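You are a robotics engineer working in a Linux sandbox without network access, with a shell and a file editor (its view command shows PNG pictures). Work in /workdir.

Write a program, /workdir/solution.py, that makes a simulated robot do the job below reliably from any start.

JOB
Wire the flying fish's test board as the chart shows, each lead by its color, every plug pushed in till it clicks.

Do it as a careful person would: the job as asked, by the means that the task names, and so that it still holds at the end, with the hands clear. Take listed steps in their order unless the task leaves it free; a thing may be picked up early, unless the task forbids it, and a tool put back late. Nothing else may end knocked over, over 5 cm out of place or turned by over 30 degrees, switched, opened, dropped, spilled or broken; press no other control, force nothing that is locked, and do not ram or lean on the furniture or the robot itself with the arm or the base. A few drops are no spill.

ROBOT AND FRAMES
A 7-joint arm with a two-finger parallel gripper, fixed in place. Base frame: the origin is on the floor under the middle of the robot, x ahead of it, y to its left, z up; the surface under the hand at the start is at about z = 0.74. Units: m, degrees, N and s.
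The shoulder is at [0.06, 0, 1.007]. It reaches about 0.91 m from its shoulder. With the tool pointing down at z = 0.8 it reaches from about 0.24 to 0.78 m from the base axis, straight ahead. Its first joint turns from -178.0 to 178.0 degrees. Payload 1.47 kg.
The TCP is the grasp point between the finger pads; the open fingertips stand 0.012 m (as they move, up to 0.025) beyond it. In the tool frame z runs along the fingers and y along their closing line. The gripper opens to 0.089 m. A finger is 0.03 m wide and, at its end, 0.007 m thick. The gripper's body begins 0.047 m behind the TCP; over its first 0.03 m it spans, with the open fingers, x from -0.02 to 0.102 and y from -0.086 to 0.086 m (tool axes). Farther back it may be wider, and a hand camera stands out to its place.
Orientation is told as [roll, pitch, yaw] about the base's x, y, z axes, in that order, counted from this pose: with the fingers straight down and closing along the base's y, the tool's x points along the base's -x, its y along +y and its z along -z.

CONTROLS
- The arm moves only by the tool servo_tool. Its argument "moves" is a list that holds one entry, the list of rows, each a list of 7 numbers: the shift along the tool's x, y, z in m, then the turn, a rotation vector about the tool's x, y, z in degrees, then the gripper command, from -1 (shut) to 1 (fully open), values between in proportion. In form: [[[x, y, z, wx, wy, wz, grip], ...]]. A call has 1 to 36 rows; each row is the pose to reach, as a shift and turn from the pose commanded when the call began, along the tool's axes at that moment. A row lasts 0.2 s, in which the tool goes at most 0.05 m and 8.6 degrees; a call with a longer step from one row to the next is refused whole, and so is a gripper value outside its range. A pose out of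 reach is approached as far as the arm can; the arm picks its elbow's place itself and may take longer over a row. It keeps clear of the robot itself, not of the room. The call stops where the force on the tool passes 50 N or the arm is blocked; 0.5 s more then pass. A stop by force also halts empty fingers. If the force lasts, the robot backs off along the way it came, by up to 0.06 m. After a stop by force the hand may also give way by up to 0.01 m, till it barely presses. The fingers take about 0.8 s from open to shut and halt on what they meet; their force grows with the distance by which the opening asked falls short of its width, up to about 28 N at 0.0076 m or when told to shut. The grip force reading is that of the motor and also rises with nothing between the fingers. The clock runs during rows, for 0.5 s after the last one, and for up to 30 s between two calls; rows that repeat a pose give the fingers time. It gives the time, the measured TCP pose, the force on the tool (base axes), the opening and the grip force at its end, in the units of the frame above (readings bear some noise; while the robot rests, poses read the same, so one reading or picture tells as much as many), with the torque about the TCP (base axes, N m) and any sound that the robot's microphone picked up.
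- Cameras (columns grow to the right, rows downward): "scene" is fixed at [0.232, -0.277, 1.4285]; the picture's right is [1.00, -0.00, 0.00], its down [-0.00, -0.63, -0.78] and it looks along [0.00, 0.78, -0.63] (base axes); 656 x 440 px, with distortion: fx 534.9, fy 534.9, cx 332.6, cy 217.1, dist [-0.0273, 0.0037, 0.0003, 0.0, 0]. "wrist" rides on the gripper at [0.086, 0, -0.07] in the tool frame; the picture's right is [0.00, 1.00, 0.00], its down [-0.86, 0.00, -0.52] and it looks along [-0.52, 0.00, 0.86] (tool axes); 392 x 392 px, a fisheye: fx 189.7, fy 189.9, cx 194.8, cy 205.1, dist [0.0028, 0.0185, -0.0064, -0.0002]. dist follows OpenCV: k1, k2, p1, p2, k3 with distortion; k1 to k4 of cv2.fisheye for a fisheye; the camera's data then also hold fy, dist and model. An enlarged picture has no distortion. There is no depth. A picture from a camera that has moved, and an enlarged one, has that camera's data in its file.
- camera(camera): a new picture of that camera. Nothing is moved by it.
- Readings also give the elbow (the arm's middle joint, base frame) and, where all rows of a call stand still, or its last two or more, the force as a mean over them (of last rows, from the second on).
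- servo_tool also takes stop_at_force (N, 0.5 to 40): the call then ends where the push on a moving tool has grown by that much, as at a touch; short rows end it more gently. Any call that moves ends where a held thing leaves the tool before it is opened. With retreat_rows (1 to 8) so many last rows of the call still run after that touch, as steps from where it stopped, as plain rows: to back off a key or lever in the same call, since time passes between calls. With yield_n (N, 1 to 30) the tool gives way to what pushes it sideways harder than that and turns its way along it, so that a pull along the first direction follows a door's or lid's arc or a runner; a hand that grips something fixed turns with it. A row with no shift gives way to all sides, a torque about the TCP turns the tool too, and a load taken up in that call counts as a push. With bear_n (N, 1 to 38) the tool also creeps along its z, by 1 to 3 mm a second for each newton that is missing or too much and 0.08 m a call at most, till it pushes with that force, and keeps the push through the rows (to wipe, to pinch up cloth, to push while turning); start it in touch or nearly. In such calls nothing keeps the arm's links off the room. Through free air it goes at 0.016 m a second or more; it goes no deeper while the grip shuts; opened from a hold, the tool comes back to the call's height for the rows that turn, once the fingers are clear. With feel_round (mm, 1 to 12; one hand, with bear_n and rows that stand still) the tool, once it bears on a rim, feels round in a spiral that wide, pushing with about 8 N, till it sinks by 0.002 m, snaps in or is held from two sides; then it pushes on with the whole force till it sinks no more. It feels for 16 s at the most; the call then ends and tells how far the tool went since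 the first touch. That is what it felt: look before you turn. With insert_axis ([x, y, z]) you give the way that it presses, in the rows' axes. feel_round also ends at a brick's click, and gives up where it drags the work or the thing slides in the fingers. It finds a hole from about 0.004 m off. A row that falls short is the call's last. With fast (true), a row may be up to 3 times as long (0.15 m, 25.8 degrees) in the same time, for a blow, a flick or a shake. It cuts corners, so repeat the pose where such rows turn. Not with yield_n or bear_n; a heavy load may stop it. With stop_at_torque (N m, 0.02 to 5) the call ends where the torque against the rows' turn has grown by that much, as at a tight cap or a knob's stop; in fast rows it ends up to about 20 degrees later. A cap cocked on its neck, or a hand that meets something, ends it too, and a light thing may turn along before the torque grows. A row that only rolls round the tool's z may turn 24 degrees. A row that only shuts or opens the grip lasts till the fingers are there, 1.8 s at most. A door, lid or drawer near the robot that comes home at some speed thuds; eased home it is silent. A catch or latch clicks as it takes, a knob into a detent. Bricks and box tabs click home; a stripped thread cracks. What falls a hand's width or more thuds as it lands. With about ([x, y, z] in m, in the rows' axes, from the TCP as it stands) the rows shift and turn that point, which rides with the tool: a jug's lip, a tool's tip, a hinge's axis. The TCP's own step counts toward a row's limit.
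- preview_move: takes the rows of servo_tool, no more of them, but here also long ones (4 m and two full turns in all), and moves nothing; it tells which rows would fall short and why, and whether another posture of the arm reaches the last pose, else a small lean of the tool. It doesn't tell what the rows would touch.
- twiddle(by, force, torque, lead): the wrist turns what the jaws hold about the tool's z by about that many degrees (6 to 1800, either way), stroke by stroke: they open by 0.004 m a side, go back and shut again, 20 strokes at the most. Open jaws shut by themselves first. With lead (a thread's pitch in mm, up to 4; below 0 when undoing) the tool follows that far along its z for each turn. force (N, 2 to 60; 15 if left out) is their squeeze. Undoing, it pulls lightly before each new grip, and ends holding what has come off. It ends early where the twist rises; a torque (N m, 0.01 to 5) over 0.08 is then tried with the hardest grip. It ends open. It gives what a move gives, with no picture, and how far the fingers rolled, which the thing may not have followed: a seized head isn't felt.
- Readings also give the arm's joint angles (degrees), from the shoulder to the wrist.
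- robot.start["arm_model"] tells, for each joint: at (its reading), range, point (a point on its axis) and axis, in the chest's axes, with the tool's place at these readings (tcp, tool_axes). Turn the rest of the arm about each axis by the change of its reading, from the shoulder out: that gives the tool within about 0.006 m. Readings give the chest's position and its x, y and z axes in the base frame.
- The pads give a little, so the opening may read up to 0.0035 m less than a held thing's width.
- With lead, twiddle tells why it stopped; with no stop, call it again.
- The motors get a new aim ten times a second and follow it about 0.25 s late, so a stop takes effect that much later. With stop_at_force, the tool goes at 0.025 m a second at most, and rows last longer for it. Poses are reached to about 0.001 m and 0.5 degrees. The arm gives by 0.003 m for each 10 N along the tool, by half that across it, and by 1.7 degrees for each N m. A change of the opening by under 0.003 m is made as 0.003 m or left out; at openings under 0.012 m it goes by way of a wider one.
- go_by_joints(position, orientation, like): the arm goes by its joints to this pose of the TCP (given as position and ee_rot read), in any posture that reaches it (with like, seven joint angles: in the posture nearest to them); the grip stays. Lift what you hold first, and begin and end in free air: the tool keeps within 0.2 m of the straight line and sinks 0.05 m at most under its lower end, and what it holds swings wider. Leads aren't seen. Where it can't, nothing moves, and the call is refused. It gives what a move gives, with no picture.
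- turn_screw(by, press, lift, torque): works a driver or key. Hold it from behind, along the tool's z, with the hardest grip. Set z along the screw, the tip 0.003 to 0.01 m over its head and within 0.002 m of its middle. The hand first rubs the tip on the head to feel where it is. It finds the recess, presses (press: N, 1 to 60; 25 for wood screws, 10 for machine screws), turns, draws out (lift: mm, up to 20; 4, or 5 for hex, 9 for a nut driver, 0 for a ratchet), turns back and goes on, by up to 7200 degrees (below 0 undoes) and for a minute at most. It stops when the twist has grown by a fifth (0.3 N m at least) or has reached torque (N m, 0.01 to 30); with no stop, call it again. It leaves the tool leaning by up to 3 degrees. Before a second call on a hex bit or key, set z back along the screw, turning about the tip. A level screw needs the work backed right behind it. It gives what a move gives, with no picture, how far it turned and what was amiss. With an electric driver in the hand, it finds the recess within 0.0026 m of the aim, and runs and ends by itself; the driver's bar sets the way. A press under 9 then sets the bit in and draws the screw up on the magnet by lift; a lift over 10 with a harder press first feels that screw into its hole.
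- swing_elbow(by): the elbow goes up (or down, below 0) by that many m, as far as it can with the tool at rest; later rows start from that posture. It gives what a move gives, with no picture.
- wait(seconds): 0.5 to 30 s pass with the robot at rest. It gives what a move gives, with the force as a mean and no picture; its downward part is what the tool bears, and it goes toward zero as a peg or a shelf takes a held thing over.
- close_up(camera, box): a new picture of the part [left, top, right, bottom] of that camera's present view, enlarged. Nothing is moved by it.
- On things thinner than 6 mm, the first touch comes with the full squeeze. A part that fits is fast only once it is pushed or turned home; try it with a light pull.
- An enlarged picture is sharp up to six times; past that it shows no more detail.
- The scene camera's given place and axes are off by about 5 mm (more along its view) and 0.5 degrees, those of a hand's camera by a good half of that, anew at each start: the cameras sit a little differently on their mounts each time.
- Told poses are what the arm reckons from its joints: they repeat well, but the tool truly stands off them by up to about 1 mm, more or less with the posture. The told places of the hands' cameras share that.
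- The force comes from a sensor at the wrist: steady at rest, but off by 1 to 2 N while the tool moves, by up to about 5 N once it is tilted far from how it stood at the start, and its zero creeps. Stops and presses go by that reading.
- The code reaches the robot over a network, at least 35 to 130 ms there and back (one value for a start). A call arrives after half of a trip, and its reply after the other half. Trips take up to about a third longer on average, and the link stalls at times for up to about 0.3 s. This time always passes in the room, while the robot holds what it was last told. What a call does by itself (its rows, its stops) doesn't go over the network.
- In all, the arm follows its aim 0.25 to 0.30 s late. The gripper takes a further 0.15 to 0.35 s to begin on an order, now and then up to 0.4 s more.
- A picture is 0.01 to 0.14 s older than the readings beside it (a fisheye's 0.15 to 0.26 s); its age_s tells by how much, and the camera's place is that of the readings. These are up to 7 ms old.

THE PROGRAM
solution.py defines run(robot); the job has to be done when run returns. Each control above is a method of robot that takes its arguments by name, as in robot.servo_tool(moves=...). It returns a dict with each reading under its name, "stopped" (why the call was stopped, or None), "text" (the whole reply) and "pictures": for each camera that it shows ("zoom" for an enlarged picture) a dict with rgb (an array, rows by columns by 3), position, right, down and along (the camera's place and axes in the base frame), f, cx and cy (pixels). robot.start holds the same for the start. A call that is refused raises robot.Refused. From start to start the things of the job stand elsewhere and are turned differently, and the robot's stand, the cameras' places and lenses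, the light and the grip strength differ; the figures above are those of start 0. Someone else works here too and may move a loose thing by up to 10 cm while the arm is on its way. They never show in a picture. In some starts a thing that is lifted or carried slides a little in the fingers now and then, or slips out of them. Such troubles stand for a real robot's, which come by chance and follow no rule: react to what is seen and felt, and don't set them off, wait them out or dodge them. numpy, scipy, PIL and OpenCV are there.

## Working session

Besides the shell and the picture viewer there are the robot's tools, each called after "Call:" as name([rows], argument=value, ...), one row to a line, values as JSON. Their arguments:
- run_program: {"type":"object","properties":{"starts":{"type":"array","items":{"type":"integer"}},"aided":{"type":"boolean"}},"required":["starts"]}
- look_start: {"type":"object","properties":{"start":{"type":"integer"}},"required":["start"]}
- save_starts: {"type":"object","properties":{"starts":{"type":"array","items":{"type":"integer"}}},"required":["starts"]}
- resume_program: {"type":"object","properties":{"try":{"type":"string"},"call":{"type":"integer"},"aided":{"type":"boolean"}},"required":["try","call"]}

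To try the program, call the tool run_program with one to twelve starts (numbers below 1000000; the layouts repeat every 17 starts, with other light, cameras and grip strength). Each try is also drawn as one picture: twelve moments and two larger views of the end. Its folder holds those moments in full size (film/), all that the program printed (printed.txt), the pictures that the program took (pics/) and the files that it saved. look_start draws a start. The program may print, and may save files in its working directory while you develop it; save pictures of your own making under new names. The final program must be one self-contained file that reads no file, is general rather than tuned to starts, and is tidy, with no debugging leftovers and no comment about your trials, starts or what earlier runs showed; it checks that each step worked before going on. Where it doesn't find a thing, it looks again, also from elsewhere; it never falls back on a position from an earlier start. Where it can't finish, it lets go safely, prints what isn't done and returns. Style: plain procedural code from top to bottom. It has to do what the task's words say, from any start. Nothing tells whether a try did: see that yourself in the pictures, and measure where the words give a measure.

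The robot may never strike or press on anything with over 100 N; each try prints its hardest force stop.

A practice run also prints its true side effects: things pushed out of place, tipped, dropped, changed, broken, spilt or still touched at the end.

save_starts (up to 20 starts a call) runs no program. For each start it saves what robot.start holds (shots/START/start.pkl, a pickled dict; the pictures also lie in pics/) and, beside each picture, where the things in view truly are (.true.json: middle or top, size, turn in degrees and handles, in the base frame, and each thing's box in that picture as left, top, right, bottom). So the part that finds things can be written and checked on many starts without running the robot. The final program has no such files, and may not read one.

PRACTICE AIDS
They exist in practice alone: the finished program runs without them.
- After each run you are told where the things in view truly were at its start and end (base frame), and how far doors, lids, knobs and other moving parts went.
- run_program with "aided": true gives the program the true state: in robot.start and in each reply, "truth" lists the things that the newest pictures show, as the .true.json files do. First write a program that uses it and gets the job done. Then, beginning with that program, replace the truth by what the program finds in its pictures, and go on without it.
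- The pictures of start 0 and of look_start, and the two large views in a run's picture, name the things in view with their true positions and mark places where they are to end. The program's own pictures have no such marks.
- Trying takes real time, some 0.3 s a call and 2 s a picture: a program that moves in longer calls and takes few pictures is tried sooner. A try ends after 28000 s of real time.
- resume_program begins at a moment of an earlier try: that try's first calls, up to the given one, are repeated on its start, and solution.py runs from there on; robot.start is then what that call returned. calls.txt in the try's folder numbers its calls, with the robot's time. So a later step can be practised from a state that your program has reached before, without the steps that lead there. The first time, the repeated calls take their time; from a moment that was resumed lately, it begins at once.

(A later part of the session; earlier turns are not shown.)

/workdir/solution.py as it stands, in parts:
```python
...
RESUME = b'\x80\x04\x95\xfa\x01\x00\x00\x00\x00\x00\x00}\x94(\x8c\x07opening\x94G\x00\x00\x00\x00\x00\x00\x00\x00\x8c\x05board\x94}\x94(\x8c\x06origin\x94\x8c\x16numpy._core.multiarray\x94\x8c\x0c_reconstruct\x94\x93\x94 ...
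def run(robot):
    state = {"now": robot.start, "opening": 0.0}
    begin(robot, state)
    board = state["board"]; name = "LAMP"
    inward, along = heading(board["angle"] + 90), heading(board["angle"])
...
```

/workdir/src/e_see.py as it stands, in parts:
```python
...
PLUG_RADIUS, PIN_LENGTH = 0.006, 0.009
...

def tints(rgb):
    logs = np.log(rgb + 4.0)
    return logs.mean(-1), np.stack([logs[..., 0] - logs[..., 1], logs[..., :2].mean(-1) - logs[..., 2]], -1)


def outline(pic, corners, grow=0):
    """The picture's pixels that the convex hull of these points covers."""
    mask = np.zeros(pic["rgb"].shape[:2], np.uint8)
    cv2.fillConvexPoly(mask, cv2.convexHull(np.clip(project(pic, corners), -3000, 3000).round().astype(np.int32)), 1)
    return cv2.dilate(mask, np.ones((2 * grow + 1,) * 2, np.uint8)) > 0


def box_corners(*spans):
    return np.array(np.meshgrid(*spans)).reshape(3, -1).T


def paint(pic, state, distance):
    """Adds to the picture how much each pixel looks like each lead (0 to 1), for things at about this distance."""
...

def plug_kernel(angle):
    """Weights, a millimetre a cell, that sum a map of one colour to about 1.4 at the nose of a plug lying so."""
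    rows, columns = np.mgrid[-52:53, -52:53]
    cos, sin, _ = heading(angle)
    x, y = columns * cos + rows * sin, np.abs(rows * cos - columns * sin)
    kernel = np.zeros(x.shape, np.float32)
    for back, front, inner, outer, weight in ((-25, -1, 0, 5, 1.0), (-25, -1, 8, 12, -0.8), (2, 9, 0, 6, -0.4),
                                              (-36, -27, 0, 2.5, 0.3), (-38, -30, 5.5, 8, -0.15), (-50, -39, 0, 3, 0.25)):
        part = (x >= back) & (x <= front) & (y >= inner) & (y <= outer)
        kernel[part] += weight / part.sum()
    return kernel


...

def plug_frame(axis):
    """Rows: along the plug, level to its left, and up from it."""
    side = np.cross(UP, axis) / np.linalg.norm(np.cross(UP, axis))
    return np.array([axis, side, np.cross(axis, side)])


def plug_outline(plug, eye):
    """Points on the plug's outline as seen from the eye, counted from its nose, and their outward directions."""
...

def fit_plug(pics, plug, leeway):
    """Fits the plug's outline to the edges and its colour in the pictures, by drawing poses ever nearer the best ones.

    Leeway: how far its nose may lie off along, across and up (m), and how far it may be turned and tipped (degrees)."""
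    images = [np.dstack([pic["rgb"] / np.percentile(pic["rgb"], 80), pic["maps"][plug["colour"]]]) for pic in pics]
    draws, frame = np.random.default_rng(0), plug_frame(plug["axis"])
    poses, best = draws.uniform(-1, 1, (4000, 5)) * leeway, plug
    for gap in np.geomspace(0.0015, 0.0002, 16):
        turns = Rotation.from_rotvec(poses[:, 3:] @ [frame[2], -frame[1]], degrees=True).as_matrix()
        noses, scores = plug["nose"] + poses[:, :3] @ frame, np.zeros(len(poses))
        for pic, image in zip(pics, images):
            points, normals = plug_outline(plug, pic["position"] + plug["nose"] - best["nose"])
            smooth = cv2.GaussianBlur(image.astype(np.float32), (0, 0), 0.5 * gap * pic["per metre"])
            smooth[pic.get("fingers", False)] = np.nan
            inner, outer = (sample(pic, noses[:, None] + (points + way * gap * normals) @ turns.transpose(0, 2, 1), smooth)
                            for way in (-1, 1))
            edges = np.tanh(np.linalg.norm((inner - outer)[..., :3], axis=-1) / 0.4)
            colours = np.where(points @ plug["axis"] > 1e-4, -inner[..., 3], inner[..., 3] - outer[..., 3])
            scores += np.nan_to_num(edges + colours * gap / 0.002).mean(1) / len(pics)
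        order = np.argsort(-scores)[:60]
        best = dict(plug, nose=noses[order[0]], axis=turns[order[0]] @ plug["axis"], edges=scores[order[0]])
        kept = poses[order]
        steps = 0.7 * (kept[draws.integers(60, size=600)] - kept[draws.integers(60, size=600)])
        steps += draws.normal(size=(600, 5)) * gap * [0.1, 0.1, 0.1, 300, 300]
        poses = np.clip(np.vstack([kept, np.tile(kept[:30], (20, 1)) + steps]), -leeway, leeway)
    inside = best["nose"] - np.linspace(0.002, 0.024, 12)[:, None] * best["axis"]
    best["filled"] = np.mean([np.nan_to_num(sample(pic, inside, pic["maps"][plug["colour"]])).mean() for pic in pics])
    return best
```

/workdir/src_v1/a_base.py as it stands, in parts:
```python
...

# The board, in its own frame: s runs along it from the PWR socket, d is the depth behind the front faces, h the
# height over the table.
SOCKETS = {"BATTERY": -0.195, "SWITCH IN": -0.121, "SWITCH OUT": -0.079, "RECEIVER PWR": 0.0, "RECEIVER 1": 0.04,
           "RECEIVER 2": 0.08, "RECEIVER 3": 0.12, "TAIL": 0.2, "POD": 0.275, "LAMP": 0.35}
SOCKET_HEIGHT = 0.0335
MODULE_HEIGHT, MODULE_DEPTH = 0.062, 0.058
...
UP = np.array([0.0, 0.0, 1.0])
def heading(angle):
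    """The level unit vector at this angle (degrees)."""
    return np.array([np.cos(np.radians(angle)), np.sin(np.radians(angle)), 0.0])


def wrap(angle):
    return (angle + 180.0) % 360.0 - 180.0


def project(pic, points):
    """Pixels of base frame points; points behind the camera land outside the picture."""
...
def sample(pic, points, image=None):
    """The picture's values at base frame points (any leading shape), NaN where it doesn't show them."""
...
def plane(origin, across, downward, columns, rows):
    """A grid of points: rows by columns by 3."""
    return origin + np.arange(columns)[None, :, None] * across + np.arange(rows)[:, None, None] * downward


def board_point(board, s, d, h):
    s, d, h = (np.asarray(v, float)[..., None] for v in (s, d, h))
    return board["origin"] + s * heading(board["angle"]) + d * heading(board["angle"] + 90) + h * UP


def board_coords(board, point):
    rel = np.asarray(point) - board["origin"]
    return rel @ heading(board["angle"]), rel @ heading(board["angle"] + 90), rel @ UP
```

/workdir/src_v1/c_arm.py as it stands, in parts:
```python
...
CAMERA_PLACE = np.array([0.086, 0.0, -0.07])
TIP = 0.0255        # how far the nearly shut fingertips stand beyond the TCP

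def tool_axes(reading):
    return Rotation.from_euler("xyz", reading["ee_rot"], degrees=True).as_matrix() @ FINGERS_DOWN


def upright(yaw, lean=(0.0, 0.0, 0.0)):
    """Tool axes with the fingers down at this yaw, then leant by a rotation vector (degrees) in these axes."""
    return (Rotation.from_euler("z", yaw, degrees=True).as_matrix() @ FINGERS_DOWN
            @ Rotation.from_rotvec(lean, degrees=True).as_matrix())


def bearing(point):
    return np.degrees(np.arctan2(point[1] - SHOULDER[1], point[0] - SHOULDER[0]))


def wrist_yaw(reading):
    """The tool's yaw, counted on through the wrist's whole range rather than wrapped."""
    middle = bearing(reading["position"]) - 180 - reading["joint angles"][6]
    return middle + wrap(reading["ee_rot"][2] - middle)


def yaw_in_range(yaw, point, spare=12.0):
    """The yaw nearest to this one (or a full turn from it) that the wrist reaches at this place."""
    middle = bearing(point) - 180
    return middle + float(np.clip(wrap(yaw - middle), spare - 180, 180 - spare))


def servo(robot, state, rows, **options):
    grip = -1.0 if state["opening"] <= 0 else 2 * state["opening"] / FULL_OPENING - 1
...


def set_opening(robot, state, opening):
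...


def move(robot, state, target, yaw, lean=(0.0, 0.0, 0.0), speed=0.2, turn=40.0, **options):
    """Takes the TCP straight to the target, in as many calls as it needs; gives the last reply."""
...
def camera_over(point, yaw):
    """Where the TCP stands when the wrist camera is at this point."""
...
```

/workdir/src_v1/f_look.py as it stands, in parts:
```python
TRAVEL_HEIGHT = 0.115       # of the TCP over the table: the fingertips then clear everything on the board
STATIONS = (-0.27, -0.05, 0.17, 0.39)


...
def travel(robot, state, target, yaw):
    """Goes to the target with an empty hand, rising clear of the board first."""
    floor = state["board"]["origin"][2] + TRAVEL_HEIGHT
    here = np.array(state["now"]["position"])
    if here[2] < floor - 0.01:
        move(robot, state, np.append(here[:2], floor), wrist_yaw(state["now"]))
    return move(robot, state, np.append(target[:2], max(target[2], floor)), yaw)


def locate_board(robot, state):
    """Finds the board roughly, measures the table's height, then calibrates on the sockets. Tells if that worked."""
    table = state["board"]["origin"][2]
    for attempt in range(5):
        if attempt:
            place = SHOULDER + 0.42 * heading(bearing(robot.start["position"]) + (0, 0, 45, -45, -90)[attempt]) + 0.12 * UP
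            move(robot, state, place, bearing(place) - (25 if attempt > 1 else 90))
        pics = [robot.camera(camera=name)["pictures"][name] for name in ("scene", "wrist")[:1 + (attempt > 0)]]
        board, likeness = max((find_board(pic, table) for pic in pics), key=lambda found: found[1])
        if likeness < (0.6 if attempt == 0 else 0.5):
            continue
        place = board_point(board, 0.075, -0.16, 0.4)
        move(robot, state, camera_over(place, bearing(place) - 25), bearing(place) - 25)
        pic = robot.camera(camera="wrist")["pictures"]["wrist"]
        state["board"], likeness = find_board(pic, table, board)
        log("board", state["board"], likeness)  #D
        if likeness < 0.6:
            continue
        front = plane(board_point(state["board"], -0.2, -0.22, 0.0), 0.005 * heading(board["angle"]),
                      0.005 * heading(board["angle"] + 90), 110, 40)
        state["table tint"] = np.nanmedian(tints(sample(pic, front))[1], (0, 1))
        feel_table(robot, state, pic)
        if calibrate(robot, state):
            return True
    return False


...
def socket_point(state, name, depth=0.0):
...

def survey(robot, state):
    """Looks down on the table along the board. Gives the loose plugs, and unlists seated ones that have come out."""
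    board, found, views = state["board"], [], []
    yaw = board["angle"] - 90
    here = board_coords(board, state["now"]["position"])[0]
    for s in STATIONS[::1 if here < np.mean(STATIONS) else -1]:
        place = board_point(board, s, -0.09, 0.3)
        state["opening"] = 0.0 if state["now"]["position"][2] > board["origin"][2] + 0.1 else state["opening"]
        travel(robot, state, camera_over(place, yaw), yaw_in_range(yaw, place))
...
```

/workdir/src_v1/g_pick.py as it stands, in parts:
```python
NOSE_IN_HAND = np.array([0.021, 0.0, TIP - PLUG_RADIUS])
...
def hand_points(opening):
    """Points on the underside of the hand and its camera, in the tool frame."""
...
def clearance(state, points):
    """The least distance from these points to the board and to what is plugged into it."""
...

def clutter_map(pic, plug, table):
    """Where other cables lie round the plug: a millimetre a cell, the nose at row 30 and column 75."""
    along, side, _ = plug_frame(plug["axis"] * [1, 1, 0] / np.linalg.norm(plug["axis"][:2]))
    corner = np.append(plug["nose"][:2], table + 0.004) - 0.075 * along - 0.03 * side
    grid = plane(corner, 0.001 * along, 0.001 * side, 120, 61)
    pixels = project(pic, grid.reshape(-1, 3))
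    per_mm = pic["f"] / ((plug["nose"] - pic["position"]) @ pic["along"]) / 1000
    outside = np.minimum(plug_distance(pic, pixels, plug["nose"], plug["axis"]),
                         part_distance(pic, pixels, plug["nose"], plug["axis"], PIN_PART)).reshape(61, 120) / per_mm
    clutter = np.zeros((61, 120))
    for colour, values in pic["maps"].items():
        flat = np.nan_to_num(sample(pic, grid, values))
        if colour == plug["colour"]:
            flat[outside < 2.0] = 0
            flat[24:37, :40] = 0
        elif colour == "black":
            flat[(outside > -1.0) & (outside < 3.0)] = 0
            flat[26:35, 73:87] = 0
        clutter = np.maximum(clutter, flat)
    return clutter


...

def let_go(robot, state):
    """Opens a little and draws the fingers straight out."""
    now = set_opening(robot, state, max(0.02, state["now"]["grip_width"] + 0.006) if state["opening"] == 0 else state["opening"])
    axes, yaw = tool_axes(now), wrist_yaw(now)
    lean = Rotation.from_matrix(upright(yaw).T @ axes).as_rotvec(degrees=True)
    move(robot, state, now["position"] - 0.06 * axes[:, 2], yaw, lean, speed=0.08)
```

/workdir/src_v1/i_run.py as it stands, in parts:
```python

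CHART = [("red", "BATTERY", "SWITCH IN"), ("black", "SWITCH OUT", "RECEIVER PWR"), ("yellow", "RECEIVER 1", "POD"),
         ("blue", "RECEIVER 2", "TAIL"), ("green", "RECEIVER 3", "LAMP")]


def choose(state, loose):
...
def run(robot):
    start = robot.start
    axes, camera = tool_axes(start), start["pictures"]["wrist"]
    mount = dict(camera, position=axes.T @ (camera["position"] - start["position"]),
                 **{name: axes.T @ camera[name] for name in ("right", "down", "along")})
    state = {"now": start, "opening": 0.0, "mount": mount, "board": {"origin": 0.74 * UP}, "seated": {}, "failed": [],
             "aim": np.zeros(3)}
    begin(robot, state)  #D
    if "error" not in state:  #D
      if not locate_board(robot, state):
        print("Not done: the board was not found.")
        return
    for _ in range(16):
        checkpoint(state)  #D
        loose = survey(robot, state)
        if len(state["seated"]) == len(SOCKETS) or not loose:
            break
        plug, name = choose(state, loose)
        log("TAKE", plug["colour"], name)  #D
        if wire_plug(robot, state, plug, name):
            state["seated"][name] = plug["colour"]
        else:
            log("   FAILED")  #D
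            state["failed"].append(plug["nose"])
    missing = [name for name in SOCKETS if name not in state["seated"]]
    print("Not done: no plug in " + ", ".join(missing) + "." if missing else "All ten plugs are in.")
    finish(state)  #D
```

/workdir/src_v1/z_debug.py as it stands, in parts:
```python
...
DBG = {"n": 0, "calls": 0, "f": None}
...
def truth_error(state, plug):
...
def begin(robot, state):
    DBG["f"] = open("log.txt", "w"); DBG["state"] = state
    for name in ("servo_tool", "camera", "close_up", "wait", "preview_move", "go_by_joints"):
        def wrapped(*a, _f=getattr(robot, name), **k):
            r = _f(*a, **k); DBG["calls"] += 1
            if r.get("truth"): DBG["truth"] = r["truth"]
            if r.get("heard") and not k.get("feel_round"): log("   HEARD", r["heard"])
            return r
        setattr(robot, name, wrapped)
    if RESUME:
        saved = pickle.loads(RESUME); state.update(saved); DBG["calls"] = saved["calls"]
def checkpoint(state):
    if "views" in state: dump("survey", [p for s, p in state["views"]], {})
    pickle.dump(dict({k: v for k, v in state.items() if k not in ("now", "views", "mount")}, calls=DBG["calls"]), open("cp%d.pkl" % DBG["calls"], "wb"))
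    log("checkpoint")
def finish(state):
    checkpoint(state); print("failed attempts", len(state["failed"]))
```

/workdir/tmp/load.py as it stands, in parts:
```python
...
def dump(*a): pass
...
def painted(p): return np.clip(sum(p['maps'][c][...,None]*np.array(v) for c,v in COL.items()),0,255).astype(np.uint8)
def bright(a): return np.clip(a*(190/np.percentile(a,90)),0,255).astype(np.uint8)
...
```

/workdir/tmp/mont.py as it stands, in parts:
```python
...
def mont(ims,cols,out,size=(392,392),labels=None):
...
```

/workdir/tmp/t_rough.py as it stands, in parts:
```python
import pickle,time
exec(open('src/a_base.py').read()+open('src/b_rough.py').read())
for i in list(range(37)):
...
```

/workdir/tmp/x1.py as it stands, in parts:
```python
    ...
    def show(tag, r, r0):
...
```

View /workdir/tmp/a.png

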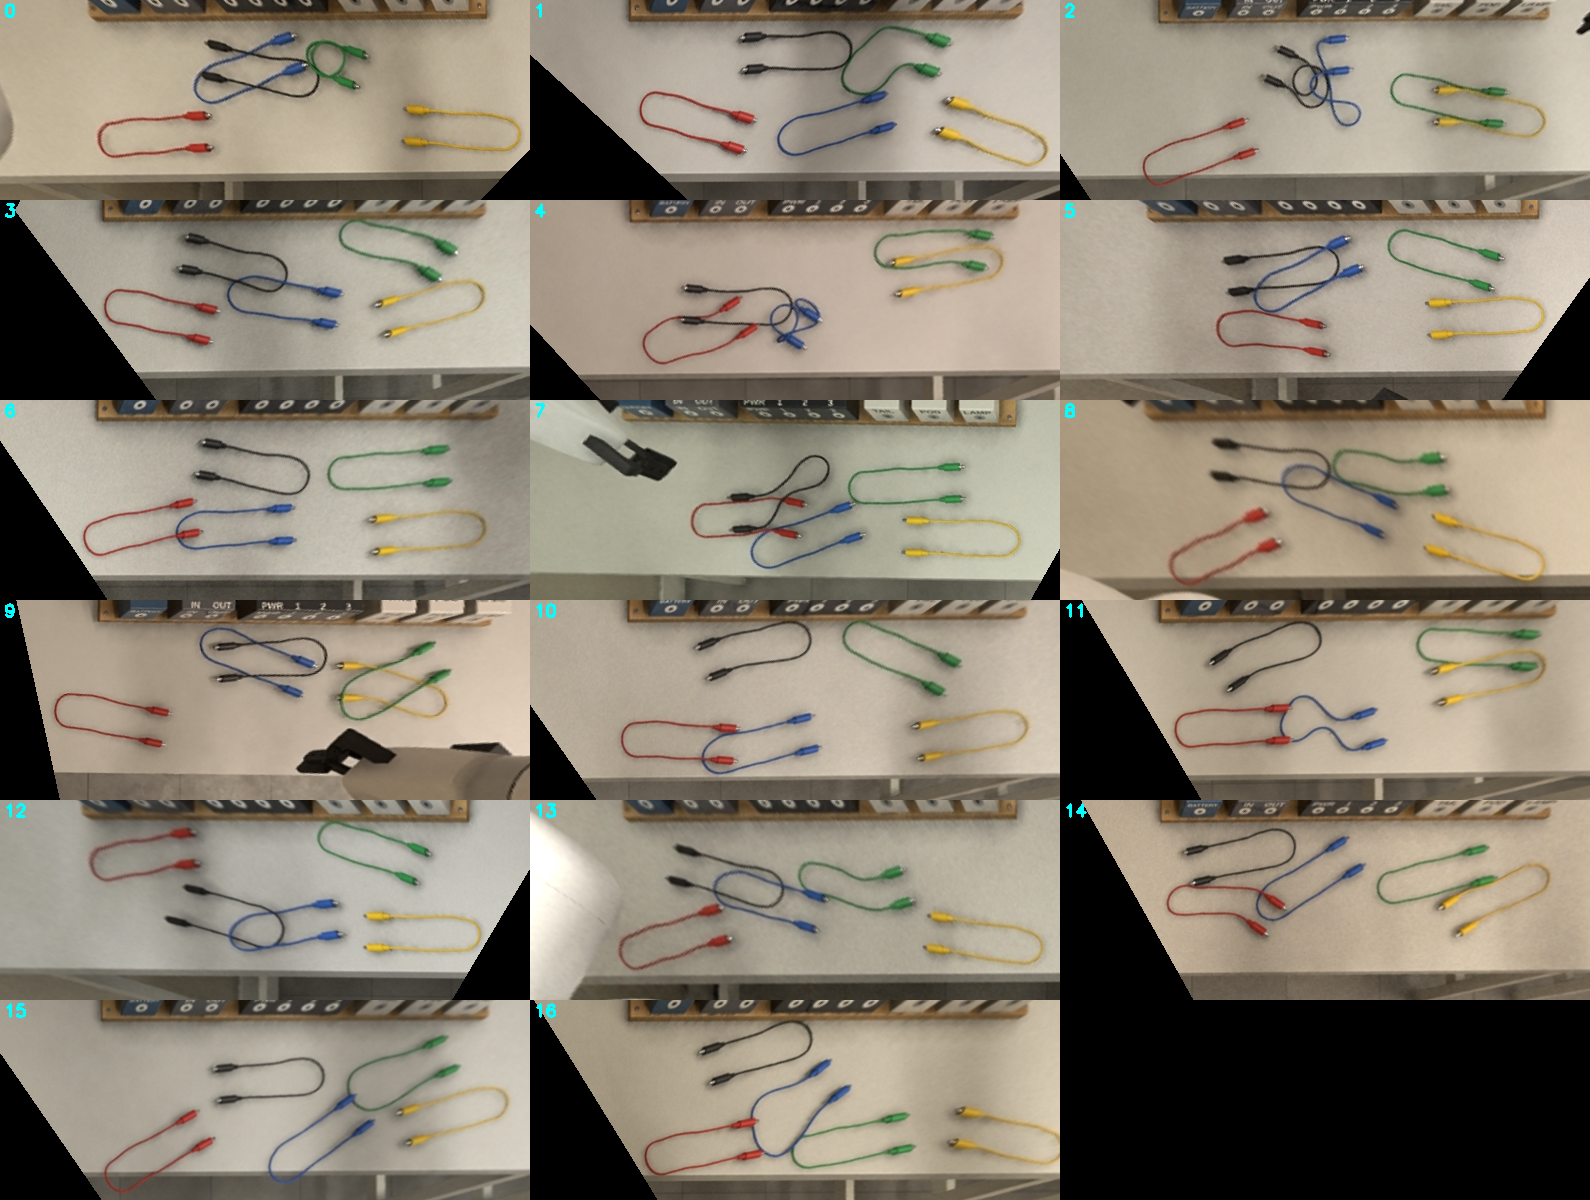

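```bash
cd /workdir && python3 - <<'E'
import re
def sub(path, old, new):
    s=open(path).read(); assert old in s, (path, old); open(path,'w').write(s.replace(old,new))
sub('src/a_base.py','SOCKET_HEIGHT = 0.0335','SOCKET_HEIGHT = 0.034')
sub('src/a_base.py','# The board, in its own','''CHART = [("red", "BATTERY", "SWITCH IN"), ("black", "SWITCH OUT", "RECEIVER PWR"), ("yellow", "RECEIVER 1", "POD"),
         ("blue", "RECEIVER 2", "TAIL"), ("green", "RECEIVER 3", "LAMP")]

# The board, in its own''')
sub('src/c_arm.py','TIP = 0.0255 ','TIP = 0.025  ')
s=open('src/e_see.py').read()
i,j=s.index('def plug_kernel'),s.index('def plug_frame')
s=s[:i]+'''def bar_sums(flat, angle, bars):
    """At each cell of a millimetre map, the weighted means of the map over pairs of bars that lie at this angle.

    A pair of bars runs from back to front, and from inner to outer on both sides (mm)."""
    reach = max(max(-back, front) + outer for back, front, _, outer, _ in bars)
    rows, columns = np.mgrid[-reach:reach + 1, -reach:reach + 1]
    cos, sin, _ = heading(angle)
    x, y = columns * cos + rows * sin, np.abs(rows * cos - columns * sin)
    kernel = np.zeros(x.shape, np.float32)
    for back, front, inner, outer, weight in bars:
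        part = (x >= back) & (x <= front) & (y >= inner) & (y <= outer)
        kernel[part] += weight / part.sum()
    return cv2.filter2D(flat.astype(np.float32), -1, kernel, borderType=cv2.BORDER_CONSTANT)


def table_grid(board, s_span, d_span):
    """Points a millimetre apart at the height of a lying plug's axis: columns run along s, rows along d."""
    return plane(board_point(board, s_span[0], d_span[0], PLUG_RADIUS), 0.001 * heading(board["angle"]),
                 0.001 * heading(board["angle"] + 90), round(np.ptp(s_span) * 1000), round(np.ptp(d_span) * 1000))


def find_plugs(pic, board, colour, grid):
    """Likely plugs of this colour lying on that grid of the table, the likeliest first."""
    flat = np.nan_to_num(sample(pic, grid, pic["maps"][colour]))
    angles = np.arange(0, 360, 10)
    scores = np.array([bar_sums(flat, angle, PLUG_BARS) for angle in angles])
    best, turned, plugs = scores.max(0), scores.argmax(0), []
    rows, columns = np.mgrid[:flat.shape[0], :flat.shape[1]]
    back = np.array([heading(a) for a in angles])[turned] * 13
    middles = np.dstack([columns - back[..., 0], rows - back[..., 1]])
    while best.max() > 0.8 and len(plugs) < 5:
        j, i = np.unravel_index(best.argmax(), best.shape)
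        axis = heading(board["angle"] + angles[turned[j, i]])
        plugs.append({"colour": colour, "nose": grid[j, i], "axis": axis, "score": float(best[j, i])})
        offset = middles - middles[j, i]
        along, square = offset @ back[j, i, :2] / 13, (offset ** 2).sum(-1)
        best[(along > -42) & (along < 24) & (square - along ** 2 < 81) | (square < 110)] = 0
    return plugs


'''+s[j:]
s=s.replace('''

def tints(rgb)''','''# The bars whose means over a colour's map sum to about 1.4 at the nose of a plug.
PLUG_BARS = [(-25, -1, 0, 5, 1.0), (-25, -1, 8, 12, -0.8), (2, 9, 0, 6, -0.4), (-36, -27, 0, 2, 0.3),
             (-38, -30, 5, 8, -0.15), (-50, -39, 0, 3, 0.25)]


def tints(rgb)''')
s=s.replace('''def fit_plug(''','''def plug_pixels(pic, plug, margin):
    """The picture's pixels that the plug covers, with a margin (m)."""
    return outline(pic, plug["nose"] + plug_outline(plug, pic["position"])[0], round(margin * pic["per metre"]))


def fit_plug(''')
s=s.replace('''    inside = best["nose"] - np.linspace(0.002, 0.024, 12)[:, None] * best["axis"]
''','''    inside = plane(best["nose"] - 0.002 * best["axis"] - 0.003 * frame[1], -0.002 * best["axis"], 0.003 * frame[1], 12, 3)
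''')
open('src/e_see.py','w').write(s)

s=open('src/f_look.py').read()
s=s.replace('STATIONS = (-0.27, -0.05, 0.17, 0.39)\n','''# Where the camera stands to look over the table (s, d, h): as a rule, and when a plug is missing.
STATIONS = [(s, -0.09, 0.3) for s in (-0.16, 0.09, 0.34)]
WIDER_STATIONS = [(s, -0.17, 0.33) for s in (-0.4, -0.22, -0.02, 0.21, 0.44)]
TABLE_SPANS = (-0.52, 0.6), (-0.34, -0.002)
''')
s=s.replace('''        move(robot, state, np.append(here[:2], floor), wrist_yaw(state["now"]))
''','''        move(robot, state, np.append(here[:2], floor), wrist_yaw(state["now"]))
    state["opening"] = 0.0
''')
s=s[:s.index('def survey')]+'''def table_view(board, pics):
    """The table from straight above, a millimetre a pixel, pieced together from the nearest of these pictures."""
    grid = table_grid(board, *TABLE_SPANS)
    colours = np.array([sample(pic, grid) for pic in pics])
    distances = np.array([np.linalg.norm(grid - pic["position"], axis=-1) for pic in pics])
    nearest = (distances + np.isnan(colours[..., 0])).argmin(0)
    rgb = np.choose(nearest[..., None], colours)
    maps = {colour: np.nan_to_num(np.choose(nearest, [sample(pic, grid, pic["maps"][colour]) for pic in pics]))
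            for colour, _, _ in CHART}
    return {"position": grid[0, 0] + 100 * UP, "right": heading(board["angle"]), "down": heading(board["angle"] + 90),
            "along": -UP, "f": 1e5, "cx": 0.0, "cy": 0.0, "per metre": 1000.0, "rgb": np.nan_to_num(rgb), "maps": maps,
            "grid": grid, "unseen": np.isnan(rgb[..., 0])}


def check_sockets(state, pics):
    """Unlists seated plugs that no longer sit home, and wipes the others from the pictures' maps.

    Gives the plugs that seem to hang in a socket without having clicked."""
    inward, hanging = heading(state["board"]["angle"] + 90), []
    for colour, *sockets in CHART:
        for name in sockets:
            pic = min(pics, key=lambda pic: np.linalg.norm(pic["position"] - socket_point(state, name)))
            guess = {"colour": colour, "nose": socket_point(state, name, -0.003), "axis": inward, "socket": name}
            body = guess["nose"] - np.linspace(0.006, 0.02, 8)[:, None] * inward
            if name not in state["seated"] and np.nan_to_num(sample(pic, body, pic["maps"][colour])).mean() < 0.7:
                continue
            plug = fit_plug([pic], guess, np.array([0.006, 0.002, 0.001, 3.0, 3.0]))
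            depth = board_coords(state["board"], plug["nose"])[1]
            log("   socket", name, name in state["seated"], depth, plug["edges"], plug["filled"]) if name not in state["seated"] or depth < -0.002 or plug["filled"] < 0.8 else None  #D
            if name in state["seated"] and plug["filled"] > 0.35 and depth > -0.004:
                for each in pics:
                    each["maps"][colour][plug_pixels(each, plug, 0.0015)] = 0
            else:
                state["seated"].discard(name)
                hanging += [dict(plug, score=1.2)] * (plug["filled"] > 0.7 and name not in state["vacant"])
    return hanging


def survey(robot, state, stations):
    """Looks down on the table from these stations. Gives the plugs that are still to be pushed in."""
    board, pics = state["board"], []
    yaw, here = board["angle"] - 90, board_coords(board, state["now"]["position"])[0]
    for s, d, h in stations[::1 if here < stations[len(stations) // 2][0] else -1]:
        place = board_point(board, s, d, h)
        travel(robot, state, camera_over(place, yaw), yaw_in_range(yaw, place))
        spread = board_point(board, [s - 0.14, s + 0.14, s, s], [-0.14, -0.14, 0.005, -0.28], 0.0)
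        pics.append(close_look(robot, state, spread))
    dump("survey", pics, {})  #D
    loose = check_sockets(state, pics)
    view = state["view"] = table_view(board, pics)
    for colour, *sockets in CHART:
        hanging = [plug for plug in loose if plug["colour"] == colour]
        wanted = len(set(sockets) - state["seated"]) - len(hanging)
        found = find_plugs(view, board, colour, view["grid"]) if wanted else []
        log("   found", colour, [p["score"] for p in found]) if wanted and (len(found) != wanted or found[-1]["score"] < 1.2) else None  #D
        found = [plug for plug in found if plug["score"] > (0.95 if stations is STATIONS else 0.85)
                 and all(np.linalg.norm((plug["nose"] - other["nose"])[:2]) > 0.02 for other in hanging)]
        loose += [fit_plug([view], plug, np.array([0.003, 0.003, 0.0, 8.0, 0.0])) for plug in found[:wanted]]
    return loose
'''
open('src/f_look.py','w').write(s)

s=open('src/g_pick.py').read()
i,j=s.index('def clutter_map'),s.index('def let_go')
s=s[:i]+'''def clutter_map(pic, plug, along, side):
    """Where other cables lie round the plug: a millimetre a cell, the nose at row 30 and column 75."""
    corner = plug["nose"] - 0.075 * along - 0.03 * side - 0.002 * UP
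    grid, clutter = plane(corner, 0.001 * along, 0.001 * side, 120, 61), np.zeros((61, 120))
    for colour, values in pic["maps"].items():
        if colour in (plug["colour"], "black"):
            values = values * ~plug_pixels(pic, plug, 0.002)
        flat = np.nan_to_num(sample(pic, grid, values))
        if colour == plug["colour"]:
            flat[24:37, :40] = 0
        clutter = np.maximum(clutter, flat)
    return clutter


def plan_grip(state, pic, plug):
    """The cheapest way to set the fingers down round a plug without landing on a cable or touching the board.

    They may land ahead of their place or behind it and slide there, which pushes crossing cables away."""
    facing = np.degrees(np.arctan2(plug["axis"][1], plug["axis"][0]))
    along, side, table = heading(facing), heading(facing + 90), state["board"]["origin"][2]
    clutter = clutter_map(pic, plug, along, side) * ("socket" not in plug)
    yaw = yaw_in_range(facing - 180, plug["nose"], 8.0)
    askew = 0.03 * np.radians(abs(wrap(yaw - facing + 180)))
    tip = np.degrees(np.arcsin(plug["axis"][2]))
    options, rows = [], np.arange(61) - 30
    for left in (8.5, 11.0, 14.0):
        for right in (8.5, 11.0, 14.0):
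            under = (rows > left - 2) & (rows < left + 9) | (rows < 2 - right) & (rows > -right - 9)
            between = (rows <= left - 2) & (rows >= 2 - right)
            for ahead in (0, 6, 12, 18, 24, 30, 36, -8, -16, -24, -32):
                columns = slice(37 + ahead, 72 + ahead)
                cost = clutter[under, columns].sum() + 0.7 * clutter[between, columns].sum()
                cost += (0.3 * ahead + 4) * (ahead > 0) + (10 - 0.4 * ahead) * (ahead < 0)
                cost += 0.8 * (abs(left - 11) + abs(right - 11)) + 0.1 * clutter[between, 37:72].sum() * (ahead != 0)
                for roll in (0, -5, 5, -10, 10):
                    options.append((cost + 1.5 * abs(roll), left / 1000 + askew, right / 1000 + askew, ahead / 1000, roll))
    for cost, left, right, ahead, roll in sorted(options):
        lean = (roll, tip if abs(tip) > 4 and not ahead else 0.0, 0.0)
        axes = upright(yaw, lean)
        hand = hand_points(left + right) @ axes.T
        lowest, place = table - hand[:, 2].min(), plug["nose"] - axes @ NOSE_IN_HAND
        flat = ahead != 0 or place[2] < lowest + 0.002
        place[2] = lowest if flat else place[2] - 0.0005
        landing = place + ahead * along + (left - right) / 2 * side
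        if min(clearance(state, where + hand) for where in (place, landing)) > 0.0015:
            return {"cost": cost, "yaw": yaw, "lean": lean, "opening": left + right, "place": place, "landing": landing,
                    "overshoot": 0.02 * along * (ahead < 0), "flat": flat}
    return None


def inspect_plug(robot, state, plug):
    """Finds the plug afresh in two close views and fits its pose. Gives it and the view from above, or None."""
    board, pics = state["board"], []
    facing = np.degrees(np.arctan2(plug["axis"][1], plug["axis"][0]))
    yaw, along, side = yaw_in_range(facing - 180, plug["nose"]), heading(facing), heading(facing + 90)
    side *= 1 if side @ heading(board["angle"] + 90) < 0 else -1
    middle = plug["nose"] - 0.013 * along
    for aside in (0.07, 0.0):
        travel(robot, state, camera_over(middle + 0.018 * along + aside * side + 0.18 * UP, yaw), yaw)
        pics.append(close_look(robot, state, middle + 0.05 * np.array([along, -along, side, -side])))
    s, d, _ = board_coords(board, middle)
    fits = [fit_plug(pics, plug, np.array([0.006, 0.002, 0.002, 5.0, 8.0]))] if "socket" in plug else []
    for seen in find_plugs(pics[1], board, plug["colour"], table_grid(board, (s - 0.07, s + 0.07), (d - 0.07, d + 0.07))):
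        if np.linalg.norm((seen["nose"] - 0.013 * seen["axis"] - middle)[:2]) < 0.02:
            for nose, axis in ((seen["nose"], seen["axis"]), (seen["nose"] - 0.026 * seen["axis"], -seen["axis"])):
                guess = dict(seen, nose=nose + 0.007 * UP, axis=axis)
                fits.append(fit_plug(pics, guess, np.array([0.004, 0.004, 0.01, 10.0, 25.0])))
    fitted = max(fits, key=lambda fit: fit["edges"], default=None)
    dump("inspect", pics, fitted or plug)  #D
    log("   fit", plug["colour"], board_coords(board, fitted["nose"]), fitted["axis"], "score", fitted["score"], "filled", fitted["filled"], [f["edges"] for f in fits], truth_error(state, fitted)) if fitted else log("   not seen")  #D
    if "socket" in plug and "socket" not in fitted:
        state["vacant"].add(plug["socket"])
    return (fitted, pics[1]) if fitted and fitted["filled"] > 0.4 and fitted["edges"] > 0.2 else None


def lower_fingers(robot, state, plan):
    """Takes the parted fingers down to their landing, gently at the end. Gives how far above it they stopped."""
    yaw, lean, landing = plan["yaw"], plan["lean"], plan["landing"]
    outward = -upright(yaw, lean)[:, 2]
    state["opening"] = plan["opening"]
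    move(robot, state, landing + 0.075 * outward, yaw, lean)
    move(robot, state, landing + (0.045 if state["seated"] else 0.022) * outward, yaw, lean)
    if not move(robot, state, landing + 0.008 * outward, yaw, lean, speed=0.025, stop_at_force=4.0)["stopped"]:
        move(robot, state, landing - 0.004 * plan["flat"] * outward, yaw, lean, speed=0.012, stop_at_force=2.0)
    log("   down", state["now"]["position"] - landing, bool(state["now"]["stopped"]), state["now"]["ft_force"])  #D
    return state["now"]["position"][2] - landing[2]


def grip_plug(robot, state, plan):
    """Sets the fingers down as planned and shuts them. Tells whether they hold just a plug."""
    yaw, lean, place = plan["yaw"], plan["lean"], plan["place"].copy()
    if lower_fingers(robot, state, plan) > 0.003:
        return False
    if np.linalg.norm(plan["landing"] - place) > 0.004:
        place[2] = state["now"]["position"][2] + 0.0007
        move(robot, state, np.append(state["now"]["position"][:2], place[2]), yaw, lean)
        for goal in [place + plan["overshoot"]] * int(plan["overshoot"].any()) + [place]:
            move(robot, state, goal, yaw, lean, speed=0.025, stop_at_force=6.0)
        log("   slid", state["now"]["position"] - place, bool(state["now"]["stopped"]), state["now"]["ft_force"])  #D
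    width = set_opening(robot, state, 0.0)["grip_width"]
    log("   width", width, state["now"]["ft_force"])  #D
    return 0.0105 < width < 0.0135


'''+s[j:]
open('src/g_pick.py','w').write(s)
E
cat > src/h_plug.py <<'E'


CARRY_HEIGHT = 0.075        # of the TCP over the table
STIFFNESS = 2500.0          # N/m, a little more than the arm shows at the fingertips
# Where the pin is aimed, one try after another: along the board and up from the socket's middle.
AIMS = [(0.0, 0.0), (0.0, 0.0), (0.0, 0.0025), (0.0, -0.0025), (0.0025, 0.0), (-0.0025, 0.0)]


def holding(state):
    return 0.009 < state["now"]["grip_width"] < 0.015


def carry(robot, state, target, yaw, lean=(0.0, 0.0, 0.0)):
    """Moves the held plug, stopping if its cable pulls. Tells whether it arrived, still held."""
    reply = move(robot, state, target, yaw, lean, speed=0.05, turn=25.0, stop_at_force=5.0)
    log("   carry stopped", reply["stopped"], reply["ft_force"], reply["grip_width"], reply["position"] - target) if reply["stopped"] or not holding(state) else None  #D
    return holding(state) and np.linalg.norm(reply["position"] - target) < 0.005


def lift_clear(robot, state):
    """Takes the held plug out from under the sockets, then up to the carrying height."""
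    board, yaw = state["board"], wrist_yaw(state["now"])
    s, d, h = board_coords(board, state["now"]["position"])
    if d > -0.07 and not carry(robot, state, board_point(board, s, -0.075, h + 0.014), yaw):
        return False
    return carry(robot, state, board_point(board, s, min(d, -0.075), CARRY_HEIGHT), yaw)


def plug_in_hand(robot, state, colour):
    """The held plug's nose and axis in the tool frame, from a close view; None if no such plug shows."""
    axes, tcp = tool_axes(state["now"]), np.array(state["now"]["position"])
    pic = close_look(robot, state, tcp + box_corners((-0.02, 0.042), (-0.016, 0.016), (0.02,)) @ axes.T)
    left, right = (box_corners((-0.016, 0.016), (side * 0.0075, side * 0.03), (-0.03, TIP + 0.002)) for side in (-1, 1))
    pic["fingers"] = outline(pic, tcp + left @ axes.T) | outline(pic, tcp + right @ axes.T)
    guess = {"colour": colour, "nose": tcp + axes @ NOSE_IN_HAND, "axis": axes[:, 0]}
    plug = fit_plug([pic], guess, np.array([0.012, 0.004, 0.012, 2.0, 35.0]))
    nose, axis = axes.T @ (plug["nose"] - tcp), axes.T @ plug["axis"]
    dump("hand", [pic], plug)  #D
    log("   in hand", nose * 1000, "tip", np.degrees(-np.arcsin(axis[2])), "filled", plug["filled"], "edges", plug["edges"], truth_error(state, plug))  #D
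    return (nose, axis) if plug["filled"] > 0.5 and plug["edges"] > 0.25 else None


def press(robot, state, zero, advance, aim=None):
    """One step along the sockets' axis, giving way to any sideways force (or, while free, closing in on the aim).

    Gives the force with which the hand then pushes inward, and the sideways force."""
    inward = heading(state["board"]["angle"] + 90)
    force = state["now"]["ft_force"] - zero
    free = aim is not None and np.linalg.norm(force) < 1.2
    shift = 0.7 * (aim - state["now"]["position"]) if free else force / STIFFNESS
    shift += (advance - shift @ inward) * inward
    force = servo(robot, state, [[*(shift @ tool_axes(state["now"])), 0.0, 0.0, 0.0]])["ft_force"] - zero
    log("      step", advance * 1000, np.array(board_coords(state["board"], state["now"]["position"])) * 1000, force @ np.c_[heading(state["board"]["angle"]), inward, UP], state["now"].get("heard"))  #D
    return -force @ inward, np.linalg.norm(force - (force @ inward) * inward)


def push_home(robot, state, zero, home):
    """Pushes the held plug in, step by step, till it clicks; then takes the load off. Tells whether it clicked."""
    inward, sideways = heading(state["board"]["angle"] + 90), 0.0
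    for _ in range(36):
        push, sideways = press(robot, state, zero, 0.002 if sideways < 4 else 0.0007, home)
        depth = (state["now"]["position"] - home) @ inward
        if "snap" in state["now"]["text"] and depth > -0.005:
            for _ in range(5):
                if max(abs(push), sideways) > 2:
                    push, sideways = press(robot, state, zero, -push / STIFFNESS)
            return True
        if push > np.interp(depth, (-0.0075, -0.003), (14, 41)) or depth > 0.008 or not holding(state):
            return False
    return False


def pull_out(robot, state, zero, home):
    """Draws the held plug straight back till its pin is clear of the socket. Tells whether it is."""
    inward = heading(state["board"]["angle"] + 90)
    for _ in range(25):
        push, _ = press(robot, state, zero, -0.003)
        if (state["now"]["position"] - home) @ inward < -PIN_LENGTH - 0.003 or push < -38:
            break
    for _ in range(5):
        if abs(push) > 3:
            push, _ = press(robot, state, zero, -push / STIFFNESS)
    return holding(state) and (state["now"]["position"] - home) @ inward < -PIN_LENGTH - 0.001


def seat_plug(robot, state, colour, name):
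    """Takes the held plug before its socket, sees how it lies in the fingers and pushes it home. Tells if it clicked."""
    board, socket = state["board"], socket_point(state, name)
    along, inward = heading(board["angle"]), heading(board["angle"] + 90)
    yaw = yaw_in_range(board["angle"] - 90, socket)
    for across, up in AIMS:
        if not carry(robot, state, board_point(board, SOCKETS[name], -0.075, CARRY_HEIGHT), yaw):
            return False
        held = plug_in_hand(robot, state, colour)
        if held is None:
            return False
        nose = held[0] * [1, 0, 1] - [0, 0, np.median(state["depth errors"] or [0.0])]
        tip = np.degrees(np.arcsin(held[1][2]))
        lean = (0.0, tip if abs(tip) > 2 else 0.0, 0.0)
        axes = upright(yaw, lean)
        expected = socket - axes @ nose
        home = expected + np.mean(state["socket errors"][-3:] or [np.zeros(3)], axis=0) + across * along + up * UP
        if abs(tip) > 20 or clearance(state, home + hand_points(2 * PLUG_RADIUS) @ axes.T) < 0.002:
            return False
        for back, high in ((0.02, 0.006), (PIN_LENGTH + 0.004, 0.0)):
            if not carry(robot, state, home - back * inward + high * UP, yaw, lean):
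                return False
        zero = np.array(state["now"]["ft_force"])
        if push_home(robot, state, zero, home):
            error = state["now"]["position"] - expected
            log("   CLICK", name, error @ np.c_[along, inward, UP] * 1000)  #D
            state["socket errors"].append(np.clip(error, -0.002, 0.002))
            return True
        log("   no click", name)  #D
        if not pull_out(robot, state, zero, home):
            return False
    return False


def crowding(state, colour):
    """How much of the table round each pixel of its view is taken by other leads, or wasn't seen (0 to 1)."""
    view = state["view"]
    taken = np.max([values for other, values in view["maps"].items() if other != colour] + [view["unseen"]], axis=0)
    return cv2.GaussianBlur(taken.astype(np.float32), (0, 0), 18)


def put_down(robot, state, colour):
    """Lays the held plug on a bare spot of the table nearby, and lets go."""
    board, view, yaw = state["board"], state["view"], wrist_yaw(state["now"])
    here = board_coords(board, state["now"]["position"])
    s, d, _ = board_coords(board, view["grid"])
    cost = crowding(state, colour) + 0.3 * np.hypot(s - here[0], d - here[1]) + 10 * (np.abs(d + 0.16) > 0.06)
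    spot = view["grid"].reshape(-1, 3)[cost.argmin()]
    log("   put down at", board_coords(board, spot))  #D
    stuck = here[1] > -0.04 and here[2] > SOCKET_HEIGHT
    if holding(state) and not stuck:
        carry(robot, state, board_point(board, here[0], min(here[1], -0.075), here[2]), yaw)
        carry(robot, state, np.append(spot[:2], board["origin"][2] + max(here[2], 0.045)), yaw)
    if holding(state) and not stuck:
        low = np.append(state["now"]["position"][:2], board["origin"][2] + TIP + 0.001)
        move(robot, state, low, yaw, speed=0.02, stop_at_force=3.0)
    let_go(robot, state)
E
cat > src/i_drag.py <<'E'


CABLE_LENGTH = 0.4


def cable_lengths(view, colour, point):
    """How far (m) each pixel of the table's view lies along this lead from the point; infinite off the lead."""
    own = view["maps"][colour] > 0.4
    covered = (np.max(list(view["maps"].values()), axis=0) > 0.4) & (ndimage.distance_transform_edt(~own) < 14)
    path = cv2.dilate((own | covered).astype(np.uint8), np.ones((3, 3), np.uint8))
    reached = (np.linalg.norm((view["grid"] - point)[..., :2], axis=-1) < 0.012).astype(np.uint8)
    lengths = np.where(reached, 0.012, np.inf)
    for step in range(450):
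        shape = cv2.getStructuringElement(cv2.MORPH_CROSS if step % 2 else cv2.MORPH_RECT, (3, 3))
        reached = cv2.dilate(reached, shape) & path
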